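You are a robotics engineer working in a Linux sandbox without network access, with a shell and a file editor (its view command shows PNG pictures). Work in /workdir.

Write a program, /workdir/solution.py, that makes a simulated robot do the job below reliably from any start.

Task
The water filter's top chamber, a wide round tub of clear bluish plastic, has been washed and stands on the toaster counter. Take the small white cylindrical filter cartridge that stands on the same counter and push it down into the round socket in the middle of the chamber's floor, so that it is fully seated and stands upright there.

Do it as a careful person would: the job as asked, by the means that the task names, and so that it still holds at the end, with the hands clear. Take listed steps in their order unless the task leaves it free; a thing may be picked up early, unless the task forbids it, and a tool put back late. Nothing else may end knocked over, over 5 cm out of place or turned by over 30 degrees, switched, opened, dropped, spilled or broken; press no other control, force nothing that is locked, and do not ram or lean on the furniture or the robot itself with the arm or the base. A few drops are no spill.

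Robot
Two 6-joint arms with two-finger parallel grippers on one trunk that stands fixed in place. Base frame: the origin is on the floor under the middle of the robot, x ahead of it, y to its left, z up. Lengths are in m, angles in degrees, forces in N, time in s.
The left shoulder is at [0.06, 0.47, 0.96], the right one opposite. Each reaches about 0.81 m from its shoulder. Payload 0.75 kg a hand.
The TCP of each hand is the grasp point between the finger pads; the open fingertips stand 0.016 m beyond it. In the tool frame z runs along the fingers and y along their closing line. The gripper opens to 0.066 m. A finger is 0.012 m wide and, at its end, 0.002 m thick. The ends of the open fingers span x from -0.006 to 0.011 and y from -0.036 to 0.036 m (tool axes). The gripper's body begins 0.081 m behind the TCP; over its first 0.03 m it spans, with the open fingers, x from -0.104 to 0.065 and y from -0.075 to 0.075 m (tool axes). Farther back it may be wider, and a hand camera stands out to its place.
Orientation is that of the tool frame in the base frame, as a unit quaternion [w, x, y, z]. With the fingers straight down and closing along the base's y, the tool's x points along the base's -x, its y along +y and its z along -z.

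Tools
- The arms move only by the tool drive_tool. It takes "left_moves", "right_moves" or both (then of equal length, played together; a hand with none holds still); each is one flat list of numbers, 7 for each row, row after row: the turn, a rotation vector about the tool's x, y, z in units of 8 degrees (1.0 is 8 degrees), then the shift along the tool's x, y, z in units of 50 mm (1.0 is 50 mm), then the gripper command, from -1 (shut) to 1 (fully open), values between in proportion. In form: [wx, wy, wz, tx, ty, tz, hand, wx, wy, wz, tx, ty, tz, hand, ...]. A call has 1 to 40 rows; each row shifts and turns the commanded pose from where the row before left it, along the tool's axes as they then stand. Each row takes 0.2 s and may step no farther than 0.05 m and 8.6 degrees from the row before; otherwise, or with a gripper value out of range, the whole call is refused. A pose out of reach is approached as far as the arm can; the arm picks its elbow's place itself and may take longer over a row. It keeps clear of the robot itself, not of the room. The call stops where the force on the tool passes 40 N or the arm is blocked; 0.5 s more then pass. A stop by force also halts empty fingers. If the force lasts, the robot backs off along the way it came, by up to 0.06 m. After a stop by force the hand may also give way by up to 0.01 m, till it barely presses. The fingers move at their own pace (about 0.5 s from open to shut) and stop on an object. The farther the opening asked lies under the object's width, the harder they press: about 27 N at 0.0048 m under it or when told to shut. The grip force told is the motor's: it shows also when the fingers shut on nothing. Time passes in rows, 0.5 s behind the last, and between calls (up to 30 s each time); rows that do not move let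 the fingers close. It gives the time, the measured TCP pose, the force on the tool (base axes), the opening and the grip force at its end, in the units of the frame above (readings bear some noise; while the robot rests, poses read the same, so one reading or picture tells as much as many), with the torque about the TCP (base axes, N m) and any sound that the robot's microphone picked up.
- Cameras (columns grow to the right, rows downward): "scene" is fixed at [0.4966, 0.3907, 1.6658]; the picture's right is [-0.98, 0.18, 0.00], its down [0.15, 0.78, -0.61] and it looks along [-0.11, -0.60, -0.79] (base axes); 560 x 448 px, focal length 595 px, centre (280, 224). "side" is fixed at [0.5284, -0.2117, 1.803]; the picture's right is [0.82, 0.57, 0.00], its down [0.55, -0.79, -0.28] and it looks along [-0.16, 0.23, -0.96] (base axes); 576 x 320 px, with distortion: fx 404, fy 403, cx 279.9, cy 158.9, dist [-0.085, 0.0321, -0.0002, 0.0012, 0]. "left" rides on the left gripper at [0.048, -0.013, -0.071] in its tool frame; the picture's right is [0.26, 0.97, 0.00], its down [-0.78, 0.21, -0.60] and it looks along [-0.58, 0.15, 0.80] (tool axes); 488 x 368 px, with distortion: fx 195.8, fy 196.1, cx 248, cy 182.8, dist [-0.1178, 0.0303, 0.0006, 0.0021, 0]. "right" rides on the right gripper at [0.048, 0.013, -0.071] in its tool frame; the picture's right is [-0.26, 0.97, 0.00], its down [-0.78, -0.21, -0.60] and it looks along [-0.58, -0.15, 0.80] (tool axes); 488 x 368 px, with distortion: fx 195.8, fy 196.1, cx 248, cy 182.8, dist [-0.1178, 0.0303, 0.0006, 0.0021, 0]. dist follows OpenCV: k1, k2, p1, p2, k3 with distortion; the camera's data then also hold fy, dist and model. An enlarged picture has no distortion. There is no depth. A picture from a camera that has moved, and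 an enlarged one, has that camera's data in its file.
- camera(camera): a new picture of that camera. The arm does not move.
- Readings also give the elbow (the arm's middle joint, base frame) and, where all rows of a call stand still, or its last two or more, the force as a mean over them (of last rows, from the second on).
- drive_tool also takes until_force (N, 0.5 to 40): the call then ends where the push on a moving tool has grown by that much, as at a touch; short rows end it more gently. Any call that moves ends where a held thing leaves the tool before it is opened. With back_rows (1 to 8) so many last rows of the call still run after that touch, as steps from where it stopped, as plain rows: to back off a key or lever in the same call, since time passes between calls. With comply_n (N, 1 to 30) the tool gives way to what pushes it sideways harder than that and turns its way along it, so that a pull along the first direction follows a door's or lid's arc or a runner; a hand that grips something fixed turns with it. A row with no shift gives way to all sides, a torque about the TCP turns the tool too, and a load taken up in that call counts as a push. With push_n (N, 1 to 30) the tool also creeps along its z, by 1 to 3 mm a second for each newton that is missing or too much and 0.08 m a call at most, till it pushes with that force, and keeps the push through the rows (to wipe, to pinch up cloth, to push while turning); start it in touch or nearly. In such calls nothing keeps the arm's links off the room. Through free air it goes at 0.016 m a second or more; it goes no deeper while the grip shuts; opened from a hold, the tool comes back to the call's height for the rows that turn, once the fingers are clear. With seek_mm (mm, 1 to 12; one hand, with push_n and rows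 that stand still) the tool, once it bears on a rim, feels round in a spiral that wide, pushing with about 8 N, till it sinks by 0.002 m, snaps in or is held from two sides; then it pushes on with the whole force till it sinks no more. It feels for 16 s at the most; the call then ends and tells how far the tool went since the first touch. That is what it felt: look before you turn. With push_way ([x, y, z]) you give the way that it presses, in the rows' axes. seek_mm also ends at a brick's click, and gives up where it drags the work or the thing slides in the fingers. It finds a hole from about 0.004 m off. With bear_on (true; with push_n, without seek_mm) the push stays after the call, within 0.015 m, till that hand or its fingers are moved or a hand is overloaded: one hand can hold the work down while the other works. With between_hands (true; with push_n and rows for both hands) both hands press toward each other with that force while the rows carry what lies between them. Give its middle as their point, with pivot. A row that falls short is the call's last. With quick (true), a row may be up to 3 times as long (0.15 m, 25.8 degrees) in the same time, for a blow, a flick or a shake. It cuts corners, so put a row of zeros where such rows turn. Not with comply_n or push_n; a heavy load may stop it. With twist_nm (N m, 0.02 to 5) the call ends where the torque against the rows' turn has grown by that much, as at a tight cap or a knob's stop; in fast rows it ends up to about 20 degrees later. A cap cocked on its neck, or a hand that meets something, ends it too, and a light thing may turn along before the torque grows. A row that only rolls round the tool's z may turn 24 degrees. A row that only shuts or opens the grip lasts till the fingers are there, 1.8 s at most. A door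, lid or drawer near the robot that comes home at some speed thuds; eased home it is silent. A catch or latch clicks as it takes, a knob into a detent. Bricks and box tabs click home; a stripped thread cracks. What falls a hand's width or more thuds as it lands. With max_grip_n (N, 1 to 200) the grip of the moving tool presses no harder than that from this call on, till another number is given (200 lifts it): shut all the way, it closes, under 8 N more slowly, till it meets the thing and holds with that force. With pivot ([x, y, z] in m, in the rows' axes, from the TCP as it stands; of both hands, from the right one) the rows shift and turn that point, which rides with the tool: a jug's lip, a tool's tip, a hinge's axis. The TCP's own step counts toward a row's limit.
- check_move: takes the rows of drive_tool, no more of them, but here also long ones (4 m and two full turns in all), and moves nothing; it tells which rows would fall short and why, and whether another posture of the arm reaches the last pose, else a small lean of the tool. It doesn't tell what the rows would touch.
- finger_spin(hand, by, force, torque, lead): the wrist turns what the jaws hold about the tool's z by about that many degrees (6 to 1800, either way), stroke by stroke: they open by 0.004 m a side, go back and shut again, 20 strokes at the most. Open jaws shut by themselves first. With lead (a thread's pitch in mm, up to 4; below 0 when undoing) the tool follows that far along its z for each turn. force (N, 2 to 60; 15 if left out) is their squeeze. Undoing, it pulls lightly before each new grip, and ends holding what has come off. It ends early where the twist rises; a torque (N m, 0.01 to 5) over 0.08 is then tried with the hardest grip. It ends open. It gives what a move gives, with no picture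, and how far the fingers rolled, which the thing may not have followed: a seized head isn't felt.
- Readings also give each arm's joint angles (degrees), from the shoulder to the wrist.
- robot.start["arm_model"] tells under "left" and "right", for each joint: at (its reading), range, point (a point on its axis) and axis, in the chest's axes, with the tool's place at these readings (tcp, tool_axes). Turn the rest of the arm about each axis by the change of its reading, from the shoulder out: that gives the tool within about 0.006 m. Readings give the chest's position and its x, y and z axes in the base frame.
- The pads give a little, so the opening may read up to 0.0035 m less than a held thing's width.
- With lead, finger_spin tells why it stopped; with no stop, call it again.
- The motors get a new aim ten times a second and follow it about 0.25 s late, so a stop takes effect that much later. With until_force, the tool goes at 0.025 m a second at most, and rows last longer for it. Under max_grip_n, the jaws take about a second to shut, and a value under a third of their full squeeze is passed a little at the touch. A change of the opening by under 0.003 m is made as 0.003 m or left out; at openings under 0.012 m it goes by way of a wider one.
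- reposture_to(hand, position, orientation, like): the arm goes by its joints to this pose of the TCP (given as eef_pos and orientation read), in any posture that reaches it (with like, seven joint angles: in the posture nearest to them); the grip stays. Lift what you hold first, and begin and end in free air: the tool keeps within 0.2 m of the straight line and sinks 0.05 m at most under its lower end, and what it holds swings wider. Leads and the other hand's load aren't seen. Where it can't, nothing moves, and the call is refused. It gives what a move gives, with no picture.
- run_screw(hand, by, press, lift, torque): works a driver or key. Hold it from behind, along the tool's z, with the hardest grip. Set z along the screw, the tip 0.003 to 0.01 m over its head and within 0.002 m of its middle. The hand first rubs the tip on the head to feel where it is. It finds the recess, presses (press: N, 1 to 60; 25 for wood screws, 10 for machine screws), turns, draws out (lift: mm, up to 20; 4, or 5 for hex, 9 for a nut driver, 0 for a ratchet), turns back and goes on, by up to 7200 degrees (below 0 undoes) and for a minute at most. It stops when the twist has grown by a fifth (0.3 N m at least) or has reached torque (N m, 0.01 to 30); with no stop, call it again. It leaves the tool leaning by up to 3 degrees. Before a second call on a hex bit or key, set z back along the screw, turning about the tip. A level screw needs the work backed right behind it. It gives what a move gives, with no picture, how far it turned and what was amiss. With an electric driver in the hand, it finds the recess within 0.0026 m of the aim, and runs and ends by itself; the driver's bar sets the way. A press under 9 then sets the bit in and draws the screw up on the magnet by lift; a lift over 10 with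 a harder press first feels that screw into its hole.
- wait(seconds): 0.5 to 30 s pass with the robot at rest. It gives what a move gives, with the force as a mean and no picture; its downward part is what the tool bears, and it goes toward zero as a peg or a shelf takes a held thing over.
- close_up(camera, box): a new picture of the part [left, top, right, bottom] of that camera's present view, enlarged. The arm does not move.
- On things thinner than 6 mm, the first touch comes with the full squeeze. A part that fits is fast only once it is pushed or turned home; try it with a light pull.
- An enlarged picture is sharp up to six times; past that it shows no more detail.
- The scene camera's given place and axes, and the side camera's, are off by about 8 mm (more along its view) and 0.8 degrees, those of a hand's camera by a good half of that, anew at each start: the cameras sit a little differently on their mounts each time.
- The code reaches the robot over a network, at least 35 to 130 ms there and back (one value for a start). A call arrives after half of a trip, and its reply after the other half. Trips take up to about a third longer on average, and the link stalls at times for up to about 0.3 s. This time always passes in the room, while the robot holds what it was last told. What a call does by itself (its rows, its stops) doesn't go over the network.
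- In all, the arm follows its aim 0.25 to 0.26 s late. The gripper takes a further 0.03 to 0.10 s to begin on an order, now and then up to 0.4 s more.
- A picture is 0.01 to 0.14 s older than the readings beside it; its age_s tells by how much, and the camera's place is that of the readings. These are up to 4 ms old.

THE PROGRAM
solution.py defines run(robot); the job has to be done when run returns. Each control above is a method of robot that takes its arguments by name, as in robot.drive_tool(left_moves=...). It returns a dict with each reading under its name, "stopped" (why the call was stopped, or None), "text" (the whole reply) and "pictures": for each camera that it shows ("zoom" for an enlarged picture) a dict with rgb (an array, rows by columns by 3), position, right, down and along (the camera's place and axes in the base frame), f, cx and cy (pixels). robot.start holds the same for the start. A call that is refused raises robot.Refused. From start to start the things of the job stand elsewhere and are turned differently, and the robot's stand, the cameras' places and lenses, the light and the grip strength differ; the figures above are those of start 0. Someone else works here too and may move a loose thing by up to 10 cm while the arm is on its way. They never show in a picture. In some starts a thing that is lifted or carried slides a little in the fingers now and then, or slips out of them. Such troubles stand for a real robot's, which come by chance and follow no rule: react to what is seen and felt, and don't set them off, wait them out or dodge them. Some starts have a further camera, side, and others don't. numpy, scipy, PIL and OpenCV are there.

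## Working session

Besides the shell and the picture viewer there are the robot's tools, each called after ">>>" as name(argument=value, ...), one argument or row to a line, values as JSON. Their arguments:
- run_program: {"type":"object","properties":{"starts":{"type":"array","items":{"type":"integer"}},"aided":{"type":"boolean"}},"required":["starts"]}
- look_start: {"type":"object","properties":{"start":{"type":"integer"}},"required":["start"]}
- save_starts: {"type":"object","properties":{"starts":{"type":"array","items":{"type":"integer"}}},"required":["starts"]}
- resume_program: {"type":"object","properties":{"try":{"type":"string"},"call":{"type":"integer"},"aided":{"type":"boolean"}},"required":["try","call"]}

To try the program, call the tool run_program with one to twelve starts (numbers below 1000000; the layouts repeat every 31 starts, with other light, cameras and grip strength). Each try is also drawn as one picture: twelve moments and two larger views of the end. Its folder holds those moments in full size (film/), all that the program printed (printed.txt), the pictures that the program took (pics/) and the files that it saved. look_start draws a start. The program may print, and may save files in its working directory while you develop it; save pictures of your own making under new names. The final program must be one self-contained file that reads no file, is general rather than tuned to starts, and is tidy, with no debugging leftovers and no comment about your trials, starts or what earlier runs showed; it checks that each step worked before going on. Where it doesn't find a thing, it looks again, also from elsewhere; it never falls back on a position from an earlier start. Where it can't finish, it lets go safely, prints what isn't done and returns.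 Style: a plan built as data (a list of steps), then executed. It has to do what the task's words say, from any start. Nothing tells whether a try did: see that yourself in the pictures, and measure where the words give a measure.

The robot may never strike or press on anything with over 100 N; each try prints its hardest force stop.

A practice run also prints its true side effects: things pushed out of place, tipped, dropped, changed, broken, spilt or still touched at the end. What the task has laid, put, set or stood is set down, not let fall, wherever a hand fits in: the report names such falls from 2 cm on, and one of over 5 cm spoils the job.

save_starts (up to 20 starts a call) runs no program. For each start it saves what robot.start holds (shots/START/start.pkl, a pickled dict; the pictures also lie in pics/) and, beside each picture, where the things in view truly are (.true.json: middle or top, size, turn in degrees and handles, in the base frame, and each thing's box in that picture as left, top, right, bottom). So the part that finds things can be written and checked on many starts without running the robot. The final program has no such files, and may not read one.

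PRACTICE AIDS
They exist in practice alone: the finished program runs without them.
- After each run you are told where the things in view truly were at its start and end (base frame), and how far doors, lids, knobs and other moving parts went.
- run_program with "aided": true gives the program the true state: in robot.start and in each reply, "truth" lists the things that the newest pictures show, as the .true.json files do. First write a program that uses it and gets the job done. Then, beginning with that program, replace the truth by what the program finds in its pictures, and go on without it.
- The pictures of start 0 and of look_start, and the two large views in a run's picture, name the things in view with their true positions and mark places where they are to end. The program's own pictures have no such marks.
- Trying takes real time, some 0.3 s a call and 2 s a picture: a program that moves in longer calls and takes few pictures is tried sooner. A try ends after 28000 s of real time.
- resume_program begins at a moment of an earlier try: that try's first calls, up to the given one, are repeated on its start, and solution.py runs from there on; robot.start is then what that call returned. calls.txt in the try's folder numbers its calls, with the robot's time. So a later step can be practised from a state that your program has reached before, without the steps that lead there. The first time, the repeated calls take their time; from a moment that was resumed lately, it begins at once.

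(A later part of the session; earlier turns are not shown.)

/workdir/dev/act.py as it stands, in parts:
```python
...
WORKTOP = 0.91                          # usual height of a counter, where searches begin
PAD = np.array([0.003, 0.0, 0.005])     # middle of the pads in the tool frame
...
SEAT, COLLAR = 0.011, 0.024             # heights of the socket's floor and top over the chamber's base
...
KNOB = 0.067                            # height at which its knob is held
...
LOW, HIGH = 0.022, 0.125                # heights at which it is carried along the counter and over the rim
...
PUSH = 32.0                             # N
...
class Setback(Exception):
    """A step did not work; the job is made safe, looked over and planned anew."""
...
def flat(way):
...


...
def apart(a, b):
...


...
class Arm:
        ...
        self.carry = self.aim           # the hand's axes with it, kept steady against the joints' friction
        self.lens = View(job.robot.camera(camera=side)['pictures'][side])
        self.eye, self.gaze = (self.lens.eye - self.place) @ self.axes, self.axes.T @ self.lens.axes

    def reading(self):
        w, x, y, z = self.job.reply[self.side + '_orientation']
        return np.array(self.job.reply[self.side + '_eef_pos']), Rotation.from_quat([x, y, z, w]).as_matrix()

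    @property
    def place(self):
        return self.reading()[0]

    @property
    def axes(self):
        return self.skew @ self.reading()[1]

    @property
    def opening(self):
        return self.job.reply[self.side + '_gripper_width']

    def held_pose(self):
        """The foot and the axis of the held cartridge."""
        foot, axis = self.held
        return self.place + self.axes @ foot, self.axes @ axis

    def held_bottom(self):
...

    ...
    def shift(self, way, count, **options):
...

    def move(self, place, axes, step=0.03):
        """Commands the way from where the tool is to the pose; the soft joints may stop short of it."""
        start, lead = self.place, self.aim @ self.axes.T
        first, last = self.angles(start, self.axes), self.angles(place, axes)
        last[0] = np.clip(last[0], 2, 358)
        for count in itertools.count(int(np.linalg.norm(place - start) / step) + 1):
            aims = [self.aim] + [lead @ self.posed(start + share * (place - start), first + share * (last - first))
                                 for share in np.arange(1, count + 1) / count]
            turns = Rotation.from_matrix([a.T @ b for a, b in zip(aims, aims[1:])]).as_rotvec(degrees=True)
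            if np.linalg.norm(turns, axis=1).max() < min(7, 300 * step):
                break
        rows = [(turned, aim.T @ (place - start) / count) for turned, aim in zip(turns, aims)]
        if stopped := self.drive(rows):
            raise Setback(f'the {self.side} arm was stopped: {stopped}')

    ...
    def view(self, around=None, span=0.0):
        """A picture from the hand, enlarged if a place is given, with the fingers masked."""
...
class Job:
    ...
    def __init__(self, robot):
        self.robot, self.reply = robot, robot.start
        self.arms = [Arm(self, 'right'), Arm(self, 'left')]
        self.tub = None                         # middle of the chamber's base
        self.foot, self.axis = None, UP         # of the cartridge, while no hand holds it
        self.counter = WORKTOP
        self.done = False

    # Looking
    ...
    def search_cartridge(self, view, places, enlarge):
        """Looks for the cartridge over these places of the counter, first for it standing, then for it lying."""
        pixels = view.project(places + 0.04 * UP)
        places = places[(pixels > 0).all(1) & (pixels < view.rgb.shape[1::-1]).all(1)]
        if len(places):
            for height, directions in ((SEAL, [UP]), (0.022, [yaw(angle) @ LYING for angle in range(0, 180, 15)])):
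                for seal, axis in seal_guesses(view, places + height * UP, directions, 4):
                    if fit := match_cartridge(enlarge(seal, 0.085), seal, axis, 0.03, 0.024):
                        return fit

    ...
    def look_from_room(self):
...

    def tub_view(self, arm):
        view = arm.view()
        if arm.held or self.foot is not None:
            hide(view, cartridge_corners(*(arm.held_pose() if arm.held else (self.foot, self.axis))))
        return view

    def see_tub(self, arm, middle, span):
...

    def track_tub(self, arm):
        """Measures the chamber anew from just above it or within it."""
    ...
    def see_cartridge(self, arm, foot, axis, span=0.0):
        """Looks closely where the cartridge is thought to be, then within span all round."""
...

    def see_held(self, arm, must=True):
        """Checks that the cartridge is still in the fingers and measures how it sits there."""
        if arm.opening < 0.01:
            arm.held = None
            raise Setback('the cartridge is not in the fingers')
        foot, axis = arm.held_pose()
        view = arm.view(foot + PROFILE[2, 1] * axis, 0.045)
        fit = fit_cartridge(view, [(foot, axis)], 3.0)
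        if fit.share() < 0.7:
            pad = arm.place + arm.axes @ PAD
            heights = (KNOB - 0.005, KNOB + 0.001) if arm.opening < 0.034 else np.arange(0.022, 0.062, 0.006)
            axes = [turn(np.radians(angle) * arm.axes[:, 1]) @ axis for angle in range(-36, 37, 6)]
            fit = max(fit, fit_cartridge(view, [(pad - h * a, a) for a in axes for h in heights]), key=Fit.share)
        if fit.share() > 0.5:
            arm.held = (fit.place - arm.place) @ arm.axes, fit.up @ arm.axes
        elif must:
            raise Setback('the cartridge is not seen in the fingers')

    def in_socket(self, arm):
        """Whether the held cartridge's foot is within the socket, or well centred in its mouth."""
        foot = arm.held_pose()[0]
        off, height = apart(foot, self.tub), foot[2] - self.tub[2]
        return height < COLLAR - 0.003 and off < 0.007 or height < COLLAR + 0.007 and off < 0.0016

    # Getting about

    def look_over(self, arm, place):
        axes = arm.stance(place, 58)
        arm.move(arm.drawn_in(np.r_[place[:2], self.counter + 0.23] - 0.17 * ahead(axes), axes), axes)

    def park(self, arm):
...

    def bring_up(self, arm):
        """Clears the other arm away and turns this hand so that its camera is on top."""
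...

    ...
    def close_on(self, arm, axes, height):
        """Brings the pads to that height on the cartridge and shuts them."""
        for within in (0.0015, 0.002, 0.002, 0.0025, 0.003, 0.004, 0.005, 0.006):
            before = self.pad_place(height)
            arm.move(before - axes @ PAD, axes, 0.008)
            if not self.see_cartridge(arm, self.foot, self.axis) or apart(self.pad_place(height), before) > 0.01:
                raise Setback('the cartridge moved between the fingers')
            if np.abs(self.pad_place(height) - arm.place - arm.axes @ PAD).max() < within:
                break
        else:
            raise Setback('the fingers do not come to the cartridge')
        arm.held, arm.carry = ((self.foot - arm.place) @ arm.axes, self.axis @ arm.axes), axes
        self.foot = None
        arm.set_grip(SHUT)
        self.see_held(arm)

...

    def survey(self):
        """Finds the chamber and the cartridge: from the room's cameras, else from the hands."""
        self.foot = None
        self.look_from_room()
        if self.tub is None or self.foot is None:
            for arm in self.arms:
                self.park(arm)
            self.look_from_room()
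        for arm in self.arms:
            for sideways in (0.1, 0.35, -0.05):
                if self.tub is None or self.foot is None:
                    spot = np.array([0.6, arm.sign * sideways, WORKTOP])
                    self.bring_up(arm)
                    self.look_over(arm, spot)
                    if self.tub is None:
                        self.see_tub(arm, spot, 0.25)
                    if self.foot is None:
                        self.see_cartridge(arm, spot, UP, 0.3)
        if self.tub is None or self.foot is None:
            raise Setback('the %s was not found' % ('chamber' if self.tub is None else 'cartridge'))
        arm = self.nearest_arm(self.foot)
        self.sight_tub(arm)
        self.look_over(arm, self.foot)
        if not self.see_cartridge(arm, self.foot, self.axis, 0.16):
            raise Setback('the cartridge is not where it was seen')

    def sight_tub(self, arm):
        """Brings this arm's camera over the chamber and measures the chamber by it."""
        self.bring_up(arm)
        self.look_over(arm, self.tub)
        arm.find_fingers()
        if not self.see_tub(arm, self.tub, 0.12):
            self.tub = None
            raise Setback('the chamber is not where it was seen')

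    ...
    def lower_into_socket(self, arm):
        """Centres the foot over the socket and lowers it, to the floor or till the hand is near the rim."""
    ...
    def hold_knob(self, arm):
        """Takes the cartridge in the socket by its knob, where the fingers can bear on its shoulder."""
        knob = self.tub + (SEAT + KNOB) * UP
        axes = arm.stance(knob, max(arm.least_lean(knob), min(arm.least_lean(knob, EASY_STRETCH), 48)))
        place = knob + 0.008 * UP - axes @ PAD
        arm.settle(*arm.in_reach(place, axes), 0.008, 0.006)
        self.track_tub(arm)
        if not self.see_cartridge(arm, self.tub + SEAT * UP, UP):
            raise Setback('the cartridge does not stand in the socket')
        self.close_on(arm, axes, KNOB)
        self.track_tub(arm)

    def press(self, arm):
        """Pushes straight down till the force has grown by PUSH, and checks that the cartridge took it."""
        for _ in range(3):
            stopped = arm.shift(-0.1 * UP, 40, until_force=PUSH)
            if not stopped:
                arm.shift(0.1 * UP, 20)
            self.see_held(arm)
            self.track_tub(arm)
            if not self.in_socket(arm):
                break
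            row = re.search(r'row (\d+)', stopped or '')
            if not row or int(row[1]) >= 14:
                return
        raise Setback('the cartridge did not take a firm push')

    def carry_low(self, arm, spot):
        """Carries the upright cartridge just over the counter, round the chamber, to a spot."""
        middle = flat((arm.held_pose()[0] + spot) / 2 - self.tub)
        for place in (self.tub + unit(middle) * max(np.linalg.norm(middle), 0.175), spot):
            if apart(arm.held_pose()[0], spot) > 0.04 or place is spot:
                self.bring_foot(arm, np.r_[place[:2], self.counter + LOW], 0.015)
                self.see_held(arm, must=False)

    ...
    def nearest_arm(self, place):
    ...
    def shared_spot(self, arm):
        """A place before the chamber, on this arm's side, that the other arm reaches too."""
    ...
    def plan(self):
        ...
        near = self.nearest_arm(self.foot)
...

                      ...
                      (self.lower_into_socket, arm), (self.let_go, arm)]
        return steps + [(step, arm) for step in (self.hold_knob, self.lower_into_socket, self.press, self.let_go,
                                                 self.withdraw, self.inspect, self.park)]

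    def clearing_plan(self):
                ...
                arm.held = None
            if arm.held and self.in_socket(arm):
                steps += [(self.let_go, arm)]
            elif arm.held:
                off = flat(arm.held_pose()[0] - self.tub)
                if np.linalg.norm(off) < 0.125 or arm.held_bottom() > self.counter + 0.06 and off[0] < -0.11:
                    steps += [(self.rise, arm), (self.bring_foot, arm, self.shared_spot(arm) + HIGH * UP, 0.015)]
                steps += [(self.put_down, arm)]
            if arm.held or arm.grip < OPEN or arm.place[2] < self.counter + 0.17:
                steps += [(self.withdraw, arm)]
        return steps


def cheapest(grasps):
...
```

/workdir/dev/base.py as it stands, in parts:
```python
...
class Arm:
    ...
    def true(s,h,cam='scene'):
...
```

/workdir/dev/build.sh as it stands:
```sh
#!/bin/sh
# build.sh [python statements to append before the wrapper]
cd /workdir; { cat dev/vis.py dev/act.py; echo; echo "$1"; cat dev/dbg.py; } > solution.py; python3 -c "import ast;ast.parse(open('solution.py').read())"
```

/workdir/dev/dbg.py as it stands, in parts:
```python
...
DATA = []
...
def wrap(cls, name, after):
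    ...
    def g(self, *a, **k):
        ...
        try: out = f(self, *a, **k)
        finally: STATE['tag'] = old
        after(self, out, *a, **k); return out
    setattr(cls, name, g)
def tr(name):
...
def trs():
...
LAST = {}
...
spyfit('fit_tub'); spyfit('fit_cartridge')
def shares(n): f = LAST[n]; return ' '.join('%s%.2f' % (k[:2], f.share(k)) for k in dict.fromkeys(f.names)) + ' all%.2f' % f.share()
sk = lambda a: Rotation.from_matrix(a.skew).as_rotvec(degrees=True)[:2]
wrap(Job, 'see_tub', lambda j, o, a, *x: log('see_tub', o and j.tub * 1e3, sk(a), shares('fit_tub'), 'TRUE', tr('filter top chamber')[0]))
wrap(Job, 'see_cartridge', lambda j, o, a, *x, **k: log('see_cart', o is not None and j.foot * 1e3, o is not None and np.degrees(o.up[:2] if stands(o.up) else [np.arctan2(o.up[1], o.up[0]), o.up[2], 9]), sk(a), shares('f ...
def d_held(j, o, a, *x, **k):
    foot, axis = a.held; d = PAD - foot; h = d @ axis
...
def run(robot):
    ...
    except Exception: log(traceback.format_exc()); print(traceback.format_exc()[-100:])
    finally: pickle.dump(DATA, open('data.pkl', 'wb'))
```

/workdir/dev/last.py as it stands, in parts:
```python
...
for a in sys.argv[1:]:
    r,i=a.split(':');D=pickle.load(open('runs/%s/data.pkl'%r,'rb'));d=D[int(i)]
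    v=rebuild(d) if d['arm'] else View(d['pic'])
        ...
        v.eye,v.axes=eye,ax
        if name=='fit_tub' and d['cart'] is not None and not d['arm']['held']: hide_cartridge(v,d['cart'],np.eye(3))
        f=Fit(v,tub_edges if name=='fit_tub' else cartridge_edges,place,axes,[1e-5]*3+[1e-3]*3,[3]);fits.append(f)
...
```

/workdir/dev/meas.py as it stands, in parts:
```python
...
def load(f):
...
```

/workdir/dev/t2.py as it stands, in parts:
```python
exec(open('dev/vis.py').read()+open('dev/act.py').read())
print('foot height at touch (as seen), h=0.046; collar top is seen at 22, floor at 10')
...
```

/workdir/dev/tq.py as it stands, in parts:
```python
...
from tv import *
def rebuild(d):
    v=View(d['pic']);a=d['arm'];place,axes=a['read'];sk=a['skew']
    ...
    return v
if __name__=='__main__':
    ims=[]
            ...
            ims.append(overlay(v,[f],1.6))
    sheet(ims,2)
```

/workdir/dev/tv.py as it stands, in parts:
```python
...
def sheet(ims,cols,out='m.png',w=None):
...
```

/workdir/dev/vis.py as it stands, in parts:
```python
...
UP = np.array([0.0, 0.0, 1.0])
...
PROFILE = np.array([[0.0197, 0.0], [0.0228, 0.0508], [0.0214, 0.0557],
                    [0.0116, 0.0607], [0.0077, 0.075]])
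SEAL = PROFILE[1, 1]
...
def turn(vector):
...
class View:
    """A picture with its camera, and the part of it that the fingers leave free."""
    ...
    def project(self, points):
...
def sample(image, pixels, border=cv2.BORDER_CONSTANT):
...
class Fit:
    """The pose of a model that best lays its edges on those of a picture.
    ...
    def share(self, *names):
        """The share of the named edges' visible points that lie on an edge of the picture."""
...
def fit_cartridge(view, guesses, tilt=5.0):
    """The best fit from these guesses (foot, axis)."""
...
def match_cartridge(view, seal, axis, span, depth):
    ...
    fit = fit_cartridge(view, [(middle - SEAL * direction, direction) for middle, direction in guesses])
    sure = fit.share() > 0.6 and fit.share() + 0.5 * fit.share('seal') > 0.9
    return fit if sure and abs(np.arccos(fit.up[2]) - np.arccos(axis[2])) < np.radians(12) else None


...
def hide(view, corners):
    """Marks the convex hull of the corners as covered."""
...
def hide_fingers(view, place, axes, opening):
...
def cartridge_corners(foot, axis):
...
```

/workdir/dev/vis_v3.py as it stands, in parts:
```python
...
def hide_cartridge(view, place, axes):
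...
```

```bash
cd /workdir; ls shots | tr '\n' ' '; ls shots/3 shots/3/pics; python3 - <<'E'
s=open('dev/vis.py').read()
s=s.replace('''    sure = fit.share() > 0.6 and fit.share() + 0.5 * fit.share('seal') > 0.9
''','''    body = view.project(fit.place + np.linspace(0.005, 0.065, 13)[:, None] * fit.up)
    shades = sample(view.rgb, body).min(1)[sample(view.free, body) > 0.99]
    white = len(shades) and np.median(shades) > 90
    sure = white and fit.share() > 0.65 and fit.share() + 0.5 * fit.share('seal') > 0.95
''')
open('dev/vis.py','w').write(s)
E
cat > dev/tw.py <<'E'
import sys,time,pickle,glob,json
exec(open('dev/vis.py').read())
for f in sorted(glob.glob('shots/*/start.pkl'),key=lambda f:int(f.split('/')[1])):
    st=pickle.load(open(f,'rb'));n=f.split('/')[1];out=[]
    for cam,p in st['pictures'].items():
        tf=glob.glob('shots/%s/pics/*%s*.true.json'%(n,cam))
        if not tf: continue
        t=json.load(open(tf[0]));t=t.get('things',t) if isinstance(t,dict) else t
        c=[x for x in t if x['name']=='new filter cartridge']
        if not c or 'box' not in c[0]: continue
        l,tp,r,b=c[0]['box'];im=p['rgb'][(3*tp+b)//4:(tp+3*b)//4+1,(3*l+r)//4:(l+3*r)//4+1].min(2)
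        if im.size: out.append('%s %d'%(cam,np.median(im)))
    print(n,out,end='; ')
E
python3 dev/tw.py
```

```text
0 1 10 11 12 13 14 15 16 17 18 19 2 3 31 32 33 34 35 36 37 38 39 4 40 41 42 43 44 45 46 47 48 49 5 50 6 7 8 9 shots/3:
pics
start.pkl

shots/3/pics:
000_left.json
000_left.png
000_left.true.json
000_right.json
000_right.png
000_right.true.json
000_scene.json
000_scene.png
000_scene.true.json
000_side.json
000_side.png
000_side.true.json
0 ['scene 169', 'right 200', 'side 207']; 1 ['scene 175', 'side 202']; 2 ['scene 157', 'right 188', 'side 240']; 3 ['scene 158', 'right 216', 'side 184']; 4 ['scene 121', 'right 197', 'side 209']; 5 ['scene 148', 'right 214', 'side 254']; 6 ['scene 238', 'right 211', 'side 201']; 7 ['scene 225', 'right 206', 'side 173']; 8 ['scene 184', 'right 201', 'side 216']; 9 ['scene 166', 'right 201', 'side 193']; 10 ['scene 150', 'right 198', 'side 190']; 11 ['scene 119', 'right 194', 'side 198']; 12 ['scene 100', 'right 219', 'side 169']; 13 ['scene 154', 'right 191', 'left 226', 'side 217']; 14 ['scene 128', 'right 202', 'side 202']; 15 ['scene 184', 'right 196', 'side 242']; 16 ['scene 102', 'right 168', 'side 204']; 17 ['scene 220', 'right 246', 'side 228']; 18 ['scene 105', 'right 194', 'side 206']; 19 ['scene 197', 'right 207', 'side 176']; 31 ['scene 174', 'side 205']; 32 ['scene 194', 'right 194', 'side 152']; 33 ['scene 125', 'right 218', 'side 192']; 34 ['scene 205', 'right 212', 'side 179']; 35 ['scene 110', 'right 167', 'side 179']; 36 ['scene 166', 'right 190', 'side 229']; 37 ['scene 180', 'right 166', 'side 196']; 38 ['scene 141', 'right 207', 'side 189']; 39 ['scene 131', 'right 184', 'left 201', 'side 170']; 40 ['scene 163', 'right 215', 'side 202']; 41 ['scene 120', 'right 173', 'side 186']; 42 ['scene 160', 'right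 225', 'left 194', 'side 226']; 43 ['scene 209', 'right 200', 'side 198']; 44 ['scene 218', 'right 212', 'side 201']; 45 ['scene 195', 'side 212']; 46 ['scene 238', 'right 182', 'side 206']; 47 ['scene 170', 'side 130']; 48 ['scene 129', 'side 212']; 49 ['scene 124', 'right 188', 'side 187']; 50 ['scene 144', 'right 172', 'left 157', 'side 176']; 
```

```bash
cd /workdir; grep -h '^see_cart' runs/02[1-4]*/log.txt | grep -v 'False False' | grep -v ' 515\.7' | python3 -c "
import sys,re,numpy as np
L=list(sys.stdin);a=np.array([[float(re.search(r' se([\d.]+)',l)[1]) if ' se' in l else 0,float(re.search(r'all([\d.]+)',l)[1])] for l in L]);print(len(a),np.percentile(a,[0,1,5,25,50],axis=0).T)
for i in np.argsort(a[:,1])[:5]: print(L[i][:170])"; grep -h '^held' runs/02[1-4]*/log.txt | awk '/all0\.[5-7]/' | grep -v 'held h[67]' | cut -c1-170
```

```text
468 [[0.45   0.5401 0.64   0.84   0.91  ]
 [0.69   0.7367 0.76   0.8    0.85  ]]
see_cart [ 493.9 -228.8  904.7] [-0.2 -1.2] [-3.3 -1.8] fo1.00 se0.80 sh0.29 ne0.54 kn0.64 si1.00 all0.69 TRUE c [ 486. -208.  947.] tilt 0 c-k [ -74. -218.    0.]

see_cart [495.8 -80.9 918.6] [-0.3 -0.1] [2.5 3.1] fo1.00 se0.75 sh0.06 ne0.32 kn0.98 si1.00 all0.72 TRUE c [508. -95. 947.] tilt 0 c-k [-102. -105.    0.]

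see_cart [ 500.2 -162.2  917.6] [ 0.1 -0.3] [2.6 2.7] fo0.95 se0.70 sh0.58 ne0.48 kn0.79 si0.88 all0.72 TRUE c [ 510. -176.  947.] tilt 0 c-k [-100. -186.    0.]

see_cart [ 577.5 -174.4  917.8] [-0.1  0.4] [2.9 2.8] fo1.00 se0.74 sh0.26 ne0.36 kn0.90 si1.00 all0.72 TRUE c [ 588. -188.  947.] tilt 0 c-k [ -22. -198.    0.]

see_cart [ 479.1 -241.1  932.7] [ 0.2 -0.1] [-0.5  0.4] fo1.00 se0.88 sh0.28 ne0.54 kn0.71 si0.96 all0.73 TRUE c [ 488. -235.  947.] tilt 0 c-k [ -72. -245.    0.]

held h56.1 [ 2.7 -0.5  1.2] lean 24.6 roll -2.5 se0.29 sh0.24 ne0.42 kn0.95 si0.58 all0.59 TRUE c [ 571. -168. 1051.] tilt 14 c-k [  11. -178.  104.]
held h44.7 [0.9 1.3 1. ] lean 50.7 roll -0.7 fo1.00 se0.77 sh0.33 ne0.78 kn0.93 si0.68 all0.78 TRUE c [667. 114. 975.] tilt 2 c-k [ 2.  0. 28.]
held h28.9 [ 0.6 -1.7  0.6] lean 44.9 roll 0.0 fo0.80 se0.92 sh0.64 ne0.65 kn0.74 si0.79 all0.74 TRUE c [ 644. -193.  965.] tilt 0 c-k [ 134. -153.   18.]
held h45.4 [ 3.  -0.6  1.9] lean 32.7 roll 1.7 se0.50 sh0.84 ne0.38 kn0.48 si0.50 all0.52 TRUE c [ 468.  -94. 1052.] tilt 20 c-k [ -92. -104.  105.]
held h57.4 [ 2.4 -2.6  2.5] lean 43.4 roll -3.1 se0.11 sh0.30 ne0.39 kn0.84 si0.50 all0.52 TRUE c [558.   8. 956.] tilt 1 c-k [-2. -2.  9.]
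```

```bash
cd /workdir; python3 - <<'E'
s=open('dev/vis.py').read()
s=s.replace("np.median(shades) > 90","np.median(shades) > 75")
open('dev/vis.py','w').write(s)
s=open('dev/act.py').read()
def rep(a,b,n=1):
    global s
    assert s.count(a)>=1,a
    s=s.replace(a,b)
a=s.index('    def see_held'); b=s.index('    def in_socket')
s=s[:a]+'''    def see_held(self, arm, must=True):
        """Checks that the cartridge is still in the fingers and measures how it sits there.

        Fingers that hold it by the knob hide it; their opening then tells where it is."""
        if arm.opening < 0.01:
            arm.held = None
            raise Setback('the cartridge is not in the fingers')
        if arm.holds_knob:
            foot, axis = arm.held
            arm.held = (PAD - KNOB * axis if (PAD - foot) @ axis < SEAL + 0.008 else foot), axis
            return
        foot, axis = arm.held_pose()
        view = arm.view(foot + PROFILE[2, 1] * axis, 0.045)
        pad = arm.place + arm.axes @ PAD
        turned = [turn(np.radians(angle) * arm.axes[:, 1]) @ axis for angle in range(-36, 37, 6)]
        fits = []
        for guesses, tilt in (([(foot, axis)], 3.0),
                              ([(pad - height * a, a) for a in turned for height in np.arange(0.02, 0.06, 0.006)], 5.0)):
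            fit = fit_cartridge(view, guesses, tilt)
            if np.linalg.norm(np.cross(pad - fit.place, fit.up)) < 0.012 and len(fit.hits) > 40:
                fits.append(fit)
                if fit.share() > 0.8:
                    break
        if fits and (fit := max(fits, key=Fit.share)).share() > 0.66:
            arm.held = (fit.place - arm.place) @ arm.axes, fit.up @ arm.axes
        elif must:
            raise Setback('the cartridge is not seen in the fingers')

'''+s[b:]
rep('''    def held_pose(self):''','''    @property
    def holds_knob(self):
        return 0.01 < self.opening < 0.033

    def held_pose(self):''')
rep('''        last[0] = np.clip(last[0], 2, 358)
''','''        last[0] = np.clip(last[0], 2, 358)
        if np.hypot(*last[1:]) > 78:
            raise Setback('the hand would have to lean too far')
''')
rep('''        arm.held, arm.carry = ((self.foot - arm.place) @ arm.axes, self.axis @ arm.axes), axes
        self.foot = None
''','''        foot, axis = (self.foot - arm.place) @ arm.axes, self.axis @ arm.axes
        foot[1] = -height * axis[1]
        arm.held, arm.carry, self.foot = (foot, axis), axes, None
''')
a=s.index('    def survey'); b=s.index('    def sight_tub')
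s=s[:a]+'''    def survey(self):
        """Finds the chamber and the cartridge, from the room's cameras or else from the hands, and looks closely."""
        self.foot = None
        looks = [self.look_from_room, self.look_past_arms] + [
            partial(self.look_from_hand, arm, sideways) for arm in self.arms for sideways in (0.1, 0.35, -0.05)]
        for look in looks:
            look()
            if self.tub is not None and self.foot is not None:
                arm = self.nearest_arm(self.foot)
                self.sight_tub(arm)
                self.look_over(arm, self.foot)
                if self.see_cartridge(arm, self.foot, self.axis, 0.16):
                    return
                self.foot = None
        raise Setback('the %s was not found' % ('chamber' if self.tub is None else 'cartridge'))

'''+s[b:]
rep('''    def tub_view(self, arm):''','''    def look_past_arms(self):
        for arm in self.arms:
            self.park(arm)
        self.look_from_room()

    def look_from_hand(self, arm, sideways):
        spot = np.array([0.6, arm.sign * sideways, WORKTOP])
        self.bring_up(arm)
        self.look_over(arm, spot)
        if self.tub is None:
            self.see_tub(arm, spot, 0.25)
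        if self.foot is None:
            self.see_cartridge(arm, spot, UP, 0.3)

    def tub_view(self, arm):''')
rep('''        places = places[(pixels > 0).all(1) & (pixels < view.rgb.shape[1::-1]).all(1)]
''','''        in_reach = np.any([np.hypot(*(places - arm.shoulder)[:, :2].T) < 0.82 for arm in self.arms], 0)
        places = places[(pixels > 0).all(1) & (pixels < view.rgb.shape[1::-1]).all(1) & in_reach]
''')
rep('''        self.close_on(arm, axes, KNOB)
        self.track_tub(arm)
''','''        self.close_on(arm, axes, KNOB)
        if not arm.holds_knob:
            raise Setback('the fingers have missed the knob')
        if not self.in_socket(arm):
            self.lower_into_socket(arm)
''')
a=s.index('    def press'); b=s.index('    def carry_low')
s=s[:a]+'''    def press(self, arm):
        """Pushes straight down till the force has grown by PUSH, and checks that the cartridge took it.

        The soft joints take some centimetres of command to build that force; a stop before then is their friction."""
        for _ in range(3):
            stopped = arm.shift(-0.1 * UP, 40, until_force=PUSH)
            if not stopped:
                arm.shift(0.1 * UP, 20)
            pad = arm.place + arm.axes @ PAD
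            if not arm.holds_knob or apart(pad, self.tub) > 0.015:
                break
            row = re.search(r'row (\\d+)', stopped or '')
            if not row or int(row[1]) >= 14:
                arm.held = (self.tub + SEAT * UP - arm.place) @ arm.axes, UP @ arm.axes
                return
        raise Setback('the cartridge did not take a firm push')

'''+s[b:]
rep("(self.hold_knob, self.lower_into_socket, self.press, self.let_go,\n                                                 self.withdraw, self.inspect, self.park)","(self.hold_knob, self.press, self.let_go, self.withdraw,\n                                                 self.inspect, self.park)")
rep('''            if arm.held and self.in_socket(arm):
                steps += [(self.let_go, arm)]
            elif arm.held:
                off = flat(arm.held_pose()[0] - self.tub)
                if np.linalg.norm(off) < 0.125 or arm.held_bottom() > self.counter + 0.06 and off[0] < -0.11:
                    steps += [(self.rise, arm), (self.bring_foot, arm, self.shared_spot(arm) + HIGH * UP, 0.015)]
                steps += [(self.put_down, arm)]
''','''            if arm.held:
                foot = arm.held_pose()[0]
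                if self.in_socket(arm) or arm.holds_knob and apart(foot, self.tub) < 0.03 and foot[2] < self.tub[2] + 0.035:
                    steps += [(self.let_go, arm)]
                elif apart(foot, self.tub) < 0.125 or foot[0] < self.tub[0] - 0.115 and foot[2] > self.counter + 0.06:
                    steps += [(self.rise, arm), (self.bring_foot, arm, self.shared_spot(self.owner) + HIGH * UP, 0.015),
                              (self.put_down, arm)]
                else:
                    steps += [(self.put_down, arm)]
''')
rep("        self.done = False\n","        self.owner = self.arms[0]               # the arm on whose side of the chamber the cartridge was found\n        self.done = False\n")
rep("                arm = self.nearest_arm(self.foot)\n                self.sight_tub(arm)","                arm = self.owner = self.nearest_arm(self.foot)\n                self.sight_tub(arm)")
open('dev/act.py','w').write(s)
s=open('dev/dbg.py').read()
s=s.replace("shares('fit_cartridge'), trs())\nwrap(Job, 'see_held'","shares('fit_cartridge'), 'n%d' % len(LAST['fit_cartridge'].hits), trs())\nwrap(Job, 'see_held'")
s=s.replace("finally: pickle.dump(DATA, open('data.pkl', 'wb'))","finally:\n        for d in DATA: d['pic'] = dict(d['pic'], rgb=cv2.imencode('.jpg', d['pic']['rgb'], [cv2.IMWRITE_JPEG_QUALITY, 95, cv2.IMWRITE_JPEG_SAMPLING_FACTOR, cv2.IMWRITE_JPEG_SAMPLING_FACTOR_444])[1])\n        pickle.dump(DATA, open('data.pkl', 'wb'))")
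open('dev/dbg.py','w').write(s)
s=open('dev/tq.py').read()
a=s.index("def rebuild"); b=s.index("if __name__")
s=s[:a]+'''def load(r):
    D=pickle.load(open('runs/%s/data.pkl'%r,'rb'))
    for d in D:
        if d['pic']['rgb'].ndim<3: d['pic']['rgb']=cv2.imdecode(d['pic']['rgb'],1)
    return D
def rebuild(d):
    v=View(d['pic'])
    if not d['arm']: return v
    a=d['arm'];place,axes=a['read'];sk=a['skew']
    v.eye=place+sk@(v.eye-place-axes@a['mount']);v.axes=sk@v.axes
    hide_fingers(v,place,sk@axes,a['w'])
    if a['held'] is not None and not d['box']:
        f,x=a['held'];hide(v,cartridge_corners(place+sk@axes@f,sk@axes@x))
    return v
'''
open('dev/tq.py','w').write(s)
s=open('dev/last.py').read()
s=s.replace("D=pickle.load(open('runs/%s/data.pkl'%r,'rb'))","D=load(r)").replace("hide_cartridge(v,d['cart'],np.eye(3))","hide(v,cartridge_corners(d['cart'],d['axis']))").replace("sheet(ims,2)","sheet(ims,min(len(ims),3 if len(ims)>4 else 2),w=640)")
open('dev/last.py','w').write(s)
s=open('dev/dbg.py').read()
s=s.replace("def shares(n): f = LAST[n]; return ","def shares(n): f = LAST[n]; return '#%d ' % (len(DATA) - 1) + ")
open('dev/dbg.py','w').write(s)
E
dev/build.sh; grep -n "nearest_arm" dev/act.py
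```

```text
477:                arm = self.owner = self.nearest_arm(self.foot)
662:    def nearest_arm(self, place):
749:        near = self.nearest_arm(self.foot)
```

>>> run_program(
  starts=[8,11,12,14,16],
  aided=true,
)

```text
start 8: the program ran to its end; ended at 166 s after 144 calls; force stops 0; side effects: none; picture: runs/025_start8/film.png
truly, at the start (base frame, m): new filter cartridge middle [0.609, -0.225, 0.947], turned -179.0 degrees; filter cartridge socket top [0.56, 0.06, 0.918], turned 180.0 degrees; filter top chamber middle [0.56, 0.06, 0.955], turned 180.0 degrees; microwave drink button middle [0.58, 0.375, 1.045], slid to -0.0 (shut 0.0, open 0.002); microwave three minute button middle [0.58, 0.375, 1.021], slid to -0.0 (shut 0.0, open 0.002); microwave six minute button middle [0.58, 0.375, 0.998], slid to -0.0 (shut 0.0, open 0.002); microwave potato button middle [0.58, 0.401, 1.045], slid to -0.0 (shut 0.0, open 0.002); microwave plus sixty seconds button middle [0.58, 0.375, 0.974], slid to -0.0 (shut 0.0, open 0.002)
truly, at the end (base frame, m): new filter cartridge middle [0.559, 0.057, 0.955], turned -160.0 degrees; filter cartridge socket top [0.56, 0.06, 0.918], turned -180.0 degrees; microwave popcorn button middle [0.58, 0.427, 1.045], slid to -0.0 (shut 0.0, open 0.002); microwave potato button middle [0.58, 0.401, 1.045], slid to -0.0 (shut 0.0, open 0.002); microwave drink button middle [0.58, 0.375, 1.045], slid to -0.0 (shut 0.0, open 0.002); microwave one minute button middle [0.58, 0.427, 1.021], slid to -0.0 (shut 0.0, open 0.002); microwave two minute button middle [0.58, 0.401, 1.021], slid to -0.0 (shut 0.0, open 0.002); microwave three minute button middle [0.58, 0.375, 1.021], slid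 to -0.0 (shut 0.0, open 0.002); microwave four minute button middle [0.58, 0.427, 0.998], slid to -0.0 (shut 0.0, open 0.002); microwave five minute button middle [0.58, 0.401, 0.998], slid to -0.0 (shut 0.0, open 0.002); microwave six minute button middle [0.58, 0.375, 0.998], slid to -0.0 (shut 0.0, open 0.002); microwave plus ten seconds button middle [0.58, 0.427, 0.974], slid to -0.0 (shut 0.0, open 0.002); microwave plus sixty seconds button middle [0.58, 0.375, 0.974], slid to -0.0 (shut 0.0, open 0.002); microwave door middle [0.592, 0.644, 0.995], turned to 0.0 degrees (shut 0.0, open 92.0); microwave door release button middle [0.58, 0.401, 0.895], slid to -0.0 (shut 0.0, open 0.002)
truly, parts that move: microwave drink button slides from 0 (shut) to 2 (open) mm: -0 at the start, -0 to -0 on the way, -0 at the end; microwave three minute button slides from 0 (shut) to 2 (open) mm: -0 at the start, -0 to -0 on the way, -0 at the end; microwave six minute button slides from 0 (shut) to 2 (open) mm: -0 at the start, -0 to -0 on the way, -0 at the end; microwave potato button slides from 0 (shut) to 2 (open) mm: -0 at the start, -0 to -0 on the way, -0 at the end; microwave plus sixty seconds button slides from 0 (shut) to 2 (open) mm: -0 at the start, -0 to -0 on the way, -0 at the end; microwave popcorn button slides from 0 (shut) to 2 (open) mm: -0 at the start, -0 to -0 on the way, -0 at the end; microwave one minute button slides from 0 (shut) to 2 (open) mm: -0 at the start, -0 to -0 on the way, -0 at the end; microwave two minute button slides from 0 (shut) to 2 (open) mm: -0 at the start, -0 to -0 on the way, -0 at the end
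Done: the cartridge is pressed home and stands upright in the socket.

start 11: the program ran to its end; ended at 706 s after 600 calls; force stops 0; side effects: none; picture: runs/025_start11/film.png
truly, at the start (base frame, m): new filter cartridge middle [0.555, -0.151, 0.947], turned 78.0 degrees; filter cartridge socket top [0.61, 0.01, 0.918], turned 180.0 degrees; microwave popcorn button middle [0.63, 0.377, 1.045], slid to -0.0 (shut 0.0, open 0.002); microwave potato button middle [0.63, 0.351, 1.045], slid to -0.0 (shut 0.0, open 0.002); microwave one minute button middle [0.63, 0.377, 1.021], slid to -0.0 (shut 0.0, open 0.002); microwave two minute button middle [0.63, 0.351, 1.021], slid to -0.0 (shut 0.0, open 0.002); microwave drink button middle [0.63, 0.325, 1.045], slid to -0.0 (shut 0.0, open 0.002); microwave four minute button middle [0.63, 0.377, 0.998], slid to -0.0 (shut 0.0, open 0.002); microwave three minute button middle [0.63, 0.325, 1.021], slid to -0.0 (shut 0.0, open 0.002); microwave five minute button middle [0.63, 0.351, 0.998], slid to -0.0 (shut 0.0, open 0.002); microwave plus ten seconds button middle [0.63, 0.377, 0.974], slid to -0.0 (shut 0.0, open 0.002); microwave six minute button middle [0.63, 0.325, 0.998], slid to -0.0 (shut 0.0, open 0.002); microwave plus thirty seconds button middle [0.63, 0.351, 0.974], slid to -0.0 (shut 0.0, open 0.002); microwave door middle [0.642, 0.594, 0.995], turned to 0.0 degrees (shut 0.0, open 92.0); filter top chamber middle [0.61, 0.01, 0.955], turned 180.0 degrees; microwave stop button middle [0.63, 0.377, 0.946], slid to -0.0 (shut 0.0, open 0.002)
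truly, at the end (base frame, m): new filter cartridge middle [0.52, -0.092, 0.947], turned -74.0 degrees; filter cartridge socket top [0.61, 0.01, 0.918], turned 180.0 degrees; microwave popcorn button middle [0.63, 0.377, 1.045], slid to -0.0 (shut 0.0, open 0.002); microwave potato button middle [0.63, 0.351, 1.045], slid to -0.0 (shut 0.0, open 0.002); microwave drink button middle [0.63, 0.325, 1.045], slid to -0.0 (shut 0.0, open 0.002); microwave two minute button middle [0.63, 0.351, 1.021], slid to -0.0 (shut 0.0, open 0.002); microwave three minute button middle [0.63, 0.325, 1.021], slid to -0.0 (shut 0.0, open 0.002); microwave door middle [0.642, 0.594, 0.995], turned to 0.0 degrees (shut 0.0, open 92.0); microwave door release button middle [0.63, 0.351, 0.895], slid to -0.0 (shut 0.0, open 0.002)
truly, parts that move: microwave popcorn button slides from 0 (shut) to 2 (open) mm: -0 at the start, -0 to -0 on the way, -0 at the end; microwave potato button slides from 0 (shut) to 2 (open) mm: -0 at the start, -0 to -0 on the way, -0 at the end; microwave one minute button slides from 0 (shut) to 2 (open) mm: -0 at the start, -0 to -0 on the way, -0 at the end; microwave two minute button slides from 0 (shut) to 2 (open) mm: -0 at the start, -0 to -0 on the way, -0 at the end; microwave drink button slides from 0 (shut) to 2 (open) mm: -0 at the start, -0 to -0 on the way, -0 at the end; microwave four minute button slides from 0 (shut) to 2 (open) mm: -0 at the start, -0 to -0 on the way, -0 at the end; microwave three minute button slides from 0 (shut) to 2 (open) mm: -0 at the start, -0 to -0 on the way, -0 at the end; microwave five minute button slides from 0 (shut) to 2 (open) mm: -0 at the start, -0 to -0 on the way, -0 at the end
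Setback: the cartridge cannot be taken as planned.
Setback: the cartridge cannot be taken as planned.
Setback: the cartridge cannot be taken as planned.
Setback: the cartridge cannot be taken as planned.
Setback: the cartridge cannot be taken as planned.
Setback: the cartridge cannot be taken as planned.
Setback: the cartridge cannot be taken as planned.
Setback: the cartridge cannot be taken as planned.
Setback: the cartridge cannot be taken as planned.
Setback: the cartridge cannot be taken as planned.
Setback: the cartridge cannot be taken as planned.
Setback: the cartridge cannot be taken as planned.
Not done: the cartridge is not seated in the socket.

start 12: the program ran to its end; ended at 95 s after 90 calls; force stops 0; side effects: none; picture: runs/025_start12/film.png
truly, at the start (base frame, m): new filter cartridge middle [0.648, -0.183, 0.947], turned -159.0 degrees; filter cartridge socket top [0.56, 0.01, 0.918], turned 180.0 degrees; filter top chamber middle [0.56, 0.01, 0.955], turned 180.0 degrees; microwave drink button middle [0.58, 0.325, 1.045], slid to -0.0 (shut 0.0, open 0.002); microwave three minute button middle [0.58, 0.325, 1.021], slid to -0.0 (shut 0.0, open 0.002); microwave potato button middle [0.58, 0.351, 1.045], slid to -0.0 (shut 0.0, open 0.002); microwave plus sixty seconds button middle [0.58, 0.325, 0.974], slid to -0.0 (shut 0.0, open 0.002); microwave two minute button middle [0.58, 0.351, 1.021], slid to -0.0 (shut 0.0, open 0.002); microwave popcorn button middle [0.58, 0.377, 1.045], slid to -0.0 (shut 0.0, open 0.002); microwave one minute button middle [0.58, 0.377, 1.021], slid to -0.0 (shut 0.0, open 0.002); microwave four minute button middle [0.58, 0.377, 0.998], slid to -0.0 (shut 0.0, open 0.002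)
truly, at the end (base frame, m): new filter cartridge middle [0.561, 0.011, 0.955], turned -131.0 degrees; filter cartridge socket top [0.56, 0.01, 0.918], turned 180.0 degrees; microwave popcorn button middle [0.58, 0.377, 1.045], slid to -0.0 (shut 0.0, open 0.002); microwave potato button middle [0.58, 0.351, 1.045], slid to -0.0 (shut 0.0, open 0.002); microwave one minute button middle [0.58, 0.377, 1.021], slid to -0.0 (shut 0.0, open 0.002); microwave two minute button middle [0.58, 0.351, 1.021], slid to -0.0 (shut 0.0, open 0.002); microwave drink button middle [0.58, 0.325, 1.045], slid to -0.0 (shut 0.0, open 0.002); microwave four minute button middle [0.58, 0.377, 0.998], slid to -0.0 (shut 0.0, open 0.002); microwave three minute button middle [0.58, 0.325, 1.021], slid to -0.0 (shut 0.0, open 0.002); microwave plus sixty seconds button middle [0.58, 0.325, 0.974], slid to -0.0 (shut 0.0, open 0.002); microwave door middle [0.592, 0.594, 0.995], turned to 0.0 degrees (shut 0.0, open 92.0); microwave door release button middle [0.58, 0.351, 0.895], slid to -0.0 (shut 0.0, open 0.002)
truly, parts that move: microwave drink button slides from 0 (shut) to 2 (open) mm: -0 at the start, -0 to -0 on the way, -0 at the end; microwave three minute button slides from 0 (shut) to 2 (open) mm: -0 at the start, -0 to -0 on the way, -0 at the end; microwave potato button slides from 0 (shut) to 2 (open) mm: -0 at the start, -0 to -0 on the way, -0 at the end; microwave plus sixty seconds button slides from 0 (shut) to 2 (open) mm: -0 at the start, -0 to -0 on the way, -0 at the end; microwave two minute button slides from 0 (shut) to 2 (open) mm: -0 at the start, -0 to -0 on the way, -0 at the end; microwave popcorn button slides from 0 (shut) to 2 (open) mm: -0 at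 the start, -0 to -0 on the way, -0 at the end; microwave one minute button slides from 0 (shut) to 2 (open) mm: -0 at the start, -0 to -0 on the way, -0 at the end; microwave four minute button slides from 0 (shut) to 2 (open) mm: -0 at the start, -0 to -0 on the way, -0 at the end
Done: the cartridge is pressed home and stands upright in the socket.

start 14: the program ran to its end; ended at 147 s after 128 calls; force stops 0; side effects: none; picture: runs/025_start14/film.png
truly, at the start (base frame, m): new filter cartridge middle [0.569, -0.126, 0.947], turned -97.0 degrees; filter cartridge socket top [0.61, 0.16, 0.918], turned 180.0 degrees; filter top chamber middle [0.61, 0.16, 0.955], turned 180.0 degrees
truly, at the end (base frame, m): new filter cartridge middle [0.611, 0.159, 0.955], turned -72.0 degrees; filter cartridge socket top [0.61, 0.16, 0.918], turned -180.0 degrees
truly, parts that move: microwave door release button slides from 0 (shut) to 2 (open) mm: -0 at the start, -0 to -0 on the way, -0 at the end; toaster cancel button slides from 0 (shut) to 2 (open) mm: -0 at the start, -0 to -0 on the way, -0 at the end; microwave six minute button slides from 0 (shut) to 2 (open) mm: -0 at the start, -0 to -0 on the way, -0 at the end; microwave plus sixty seconds button slides from 0 (shut) to 2 (open) mm: -0 at the start, -0 to -0 on the way, -0 at the end; microwave plus thirty seconds button slides from 0 (shut) to 2 (open) mm: -0 at the start, -0 to -0 on the way, -0 at the end; microwave plus ten seconds button slides from 0 (shut) to 2 (open) mm: -0 at the start, -0 to -0 on the way, -0 at the end; microwave start button slides from 0 (shut) to 2 (open) mm: -0 at the start, -0 to -0 on the way, -0 at the end; microwave stop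 button slides from 0 (shut) to 2 (open) mm: -0 at the start, -0 to -0 on the way, -0 at the end
Done: the cartridge is pressed home and stands upright in the socket.

start 16: the program ran to its end; ended at 91 s after 88 calls; force stops 0; side effects: none; picture: runs/025_start16/film.png
truly, at the start (base frame, m): new filter cartridge middle [0.651, -0.176, 0.947], turned -15.0 degrees; filter cartridge socket top [0.56, 0.01, 0.918], turned 180.0 degrees; filter top chamber middle [0.56, 0.01, 0.955], turned 180.0 degrees; microwave drink button middle [0.58, 0.325, 1.045], slid to -0.0 (shut 0.0, open 0.002); microwave three minute button middle [0.58, 0.325, 1.021], slid to -0.0 (shut 0.0, open 0.002); microwave six minute button middle [0.58, 0.325, 0.998], slid to -0.0 (shut 0.0, open 0.002); microwave potato button middle [0.58, 0.351, 1.045], slid to -0.0 (shut 0.0, open 0.002); microwave plus sixty seconds button middle [0.58, 0.325, 0.974], slid to -0.0 (shut 0.0, open 0.002); microwave two minute button middle [0.58, 0.351, 1.021], slid to -0.0 (shut 0.0, open 0.002); microwave five minute button middle [0.58, 0.351, 0.998], slid to -0.0 (shut 0.0, open 0.002); microwave start button middle [0.58, 0.325, 0.946], slid to -0.0 (shut 0.0, open 0.002); microwave popcorn button middle [0.58, 0.377, 1.045], slid to -0.0 (shut 0.0, open 0.002); microwave plus thirty seconds button middle [0.58, 0.351, 0.974], slid to -0.0 (shut 0.0, open 0.002); microwave one minute button middle [0.58, 0.377, 1.021], slid to -0.0 (shut 0.0, open 0.002)
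truly, at the end (base frame, m): new filter cartridge middle [0.565, 0.012, 0.955], turned 3.0 degrees; filter cartridge socket top [0.563, 0.013, 0.918], turned -180.0 degrees; microwave popcorn button middle [0.58, 0.377, 1.045], slid to -0.0 (shut 0.0, open 0.002); microwave potato button middle [0.58, 0.351, 1.045], slid to -0.0 (shut 0.0, open 0.002); microwave one minute button middle [0.58, 0.377, 1.021], slid to -0.0 (shut 0.0, open 0.002); microwave two minute button middle [0.58, 0.351, 1.021], slid to -0.0 (shut 0.0, open 0.002); microwave drink button middle [0.58, 0.325, 1.045], slid to -0.0 (shut 0.0, open 0.002); microwave four minute button middle [0.58, 0.377, 0.998], slid to -0.0 (shut 0.0, open 0.002); microwave three minute button middle [0.58, 0.325, 1.021], slid to -0.0 (shut 0.0, open 0.002); microwave five minute button middle [0.58, 0.351, 0.998], slid to -0.0 (shut 0.0, open 0.002); microwave six minute button middle [0.58, 0.325, 0.998], slid to -0.0 (shut 0.0, open 0.002); microwave plus thirty seconds button middle [0.58, 0.351, 0.974], slid to -0.0 (shut 0.0, open 0.002); microwave plus sixty seconds button middle [0.58, 0.325, 0.974], slid to -0.0 (shut 0.0, open 0.002); microwave door middle [0.592, 0.594, 0.995], turned to 0.0 degrees (shut 0.0, open 92.0); microwave start button middle [0.58, 0.325, 0.946], slid to -0.0 (shut 0.0, open 0.002); microwave door release button middle [0.58, 0.351, 0.895], slid to -0.0 (shut 0.0, open 0.002)
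truly, parts that move: microwave drink button slides from 0 (shut) to 2 (open) mm: -0 at the start, -0 to -0 on the way, -0 at the end; microwave three minute button slides from 0 (shut) to 2 (open) mm: -0 at the start, -0 to -0 on the way, -0 at the end; microwave six minute button slides from 0 (shut) to 2 (open) mm: -0 at the start, -0 to -0 on the way, -0 at the end; microwave potato button slides from 0 (shut) to 2 (open) mm: -0 at the start, -0 to -0 on the way, -0 at the end; microwave plus sixty seconds button slides from 0 (shut) to 2 (open) mm: -0 at the start, -0 to -0 on the way, -0 at the end; microwave two minute button slides from 0 (shut) to 2 (open) mm: -0 at the start, -0 to -0 on the way, -0 at the end; microwave five minute button slides from 0 (shut) to 2 (open) mm: -0 at the start, -0 to -0 on the way, -0 at the end; microwave start button slides from 0 (shut) to 2 (open) mm: -0 at the start, -0 to -0 on the way, -0 at the end
Done: the cartridge is pressed home and stands upright in the socket.
```

```bash
cd /workdir; dev/sum.sh 025 | cut -c1-260; python3 dev/sl.py 025
```

```text
## 025_start11: surve {r [37.4 -26.7 35. ]} fetchin lift carry put_d surve {r [21.2 -15.9 41. ]} fetchin lift carry put_d surve {r [29.3 -21.5 38.4] h35} fetchin lift carry put_d surve {r [29.3 -21.6 38.4] h35} fetchin lift carry put_d surve {r [29.4 -21.6 38.
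!! SETBACK /pick the cartridge cannot be taken as planned
!! SETBACK /pick the cartridge cannot be taken as planned
!! SETBACK /pick the cartridge cannot be taken as planned
!! SETBACK /pick the cartridge cannot be taken as planned
!! SETBACK /pick the cartridge cannot be taken as planned
!! SETBACK /pick the cartridge cannot be taken as planned
!! SETBACK /pick the cartridge cannot be taken as planned
!! SETBACK /pick the cartridge cannot be taken as planned
!! SETBACK /pick the cartridge cannot be taken as planned
!! SETBACK /pick the cartridge cannot be taken as planned
!! SETBACK /pick the cartridge cannot be taken as planned
!! SETBACK /pick the cartridge cannot be taken as planned
## 025_start12: surve {r [25.2 -18.3 38.9] h35} socket_ lift lift IN {r [13. -10.8 46.8] h67} hold_ press inspe  t=90.9
## 025_start14: surve {r [37.3 -26.6 35. ]} fetchin lift carry put_d {l [41.1 29.6 33.9] h40} socket_ lift lift IN {l [13.2 9.1 38.9] h67} hold_ press inspe  t=143.1
## 025_start16: surve {r [17.2 -14.2 45.8] h40} socket_ lift lift IN {r [13. -10.8 46.8] h67} hold_ press inspe  t=86.7
## 025_start8: surve {r [29.5 -21.6 38.3] h35} fetchin lift carry put_d {l [44.7 28.8 29.2] h35} socket_ lift lift IN {l [13.1 9.1 39. ]} hold_ press inspe  t=161.9
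025_start11 | grip t44 h33 L44 t49(z956>970) h-3 L-2 r-0 | grip t108 h35 L44 | grip t165 h34 L44 t168(z944>968) h+9 L-2 r+0 | grip t230 h31 L44 | grip t283 h34 L44 | grip t338 h36 L44 | grip t394 h33 L44 | grip t449 h33 L44 | grip t505 h34 L44 t508(z944>969) h-4 L-2 r-0 | grip t562 h33 L44 | grip t617 h34 L44 | grip t672 h34 L44 t677(z969>972) h+16 L-7 r+0
025_start12 | grip t39 h35 L43 | grip t78 h72 L48
025_start14 | grip t36 h34 L44 | grip t95 h41 L45 t106(z1105>1076) h-6 L-4 r-0 | grip t128 h68 L41
025_start16 | grip t33 h39 L48 t39(z967>1074) h-2 L-1 r+0 | grip t73 h70 L49
025_start8 | grip t57 h36 L44 | grip t114 h33 L40 | grip t150 h68 L40
```

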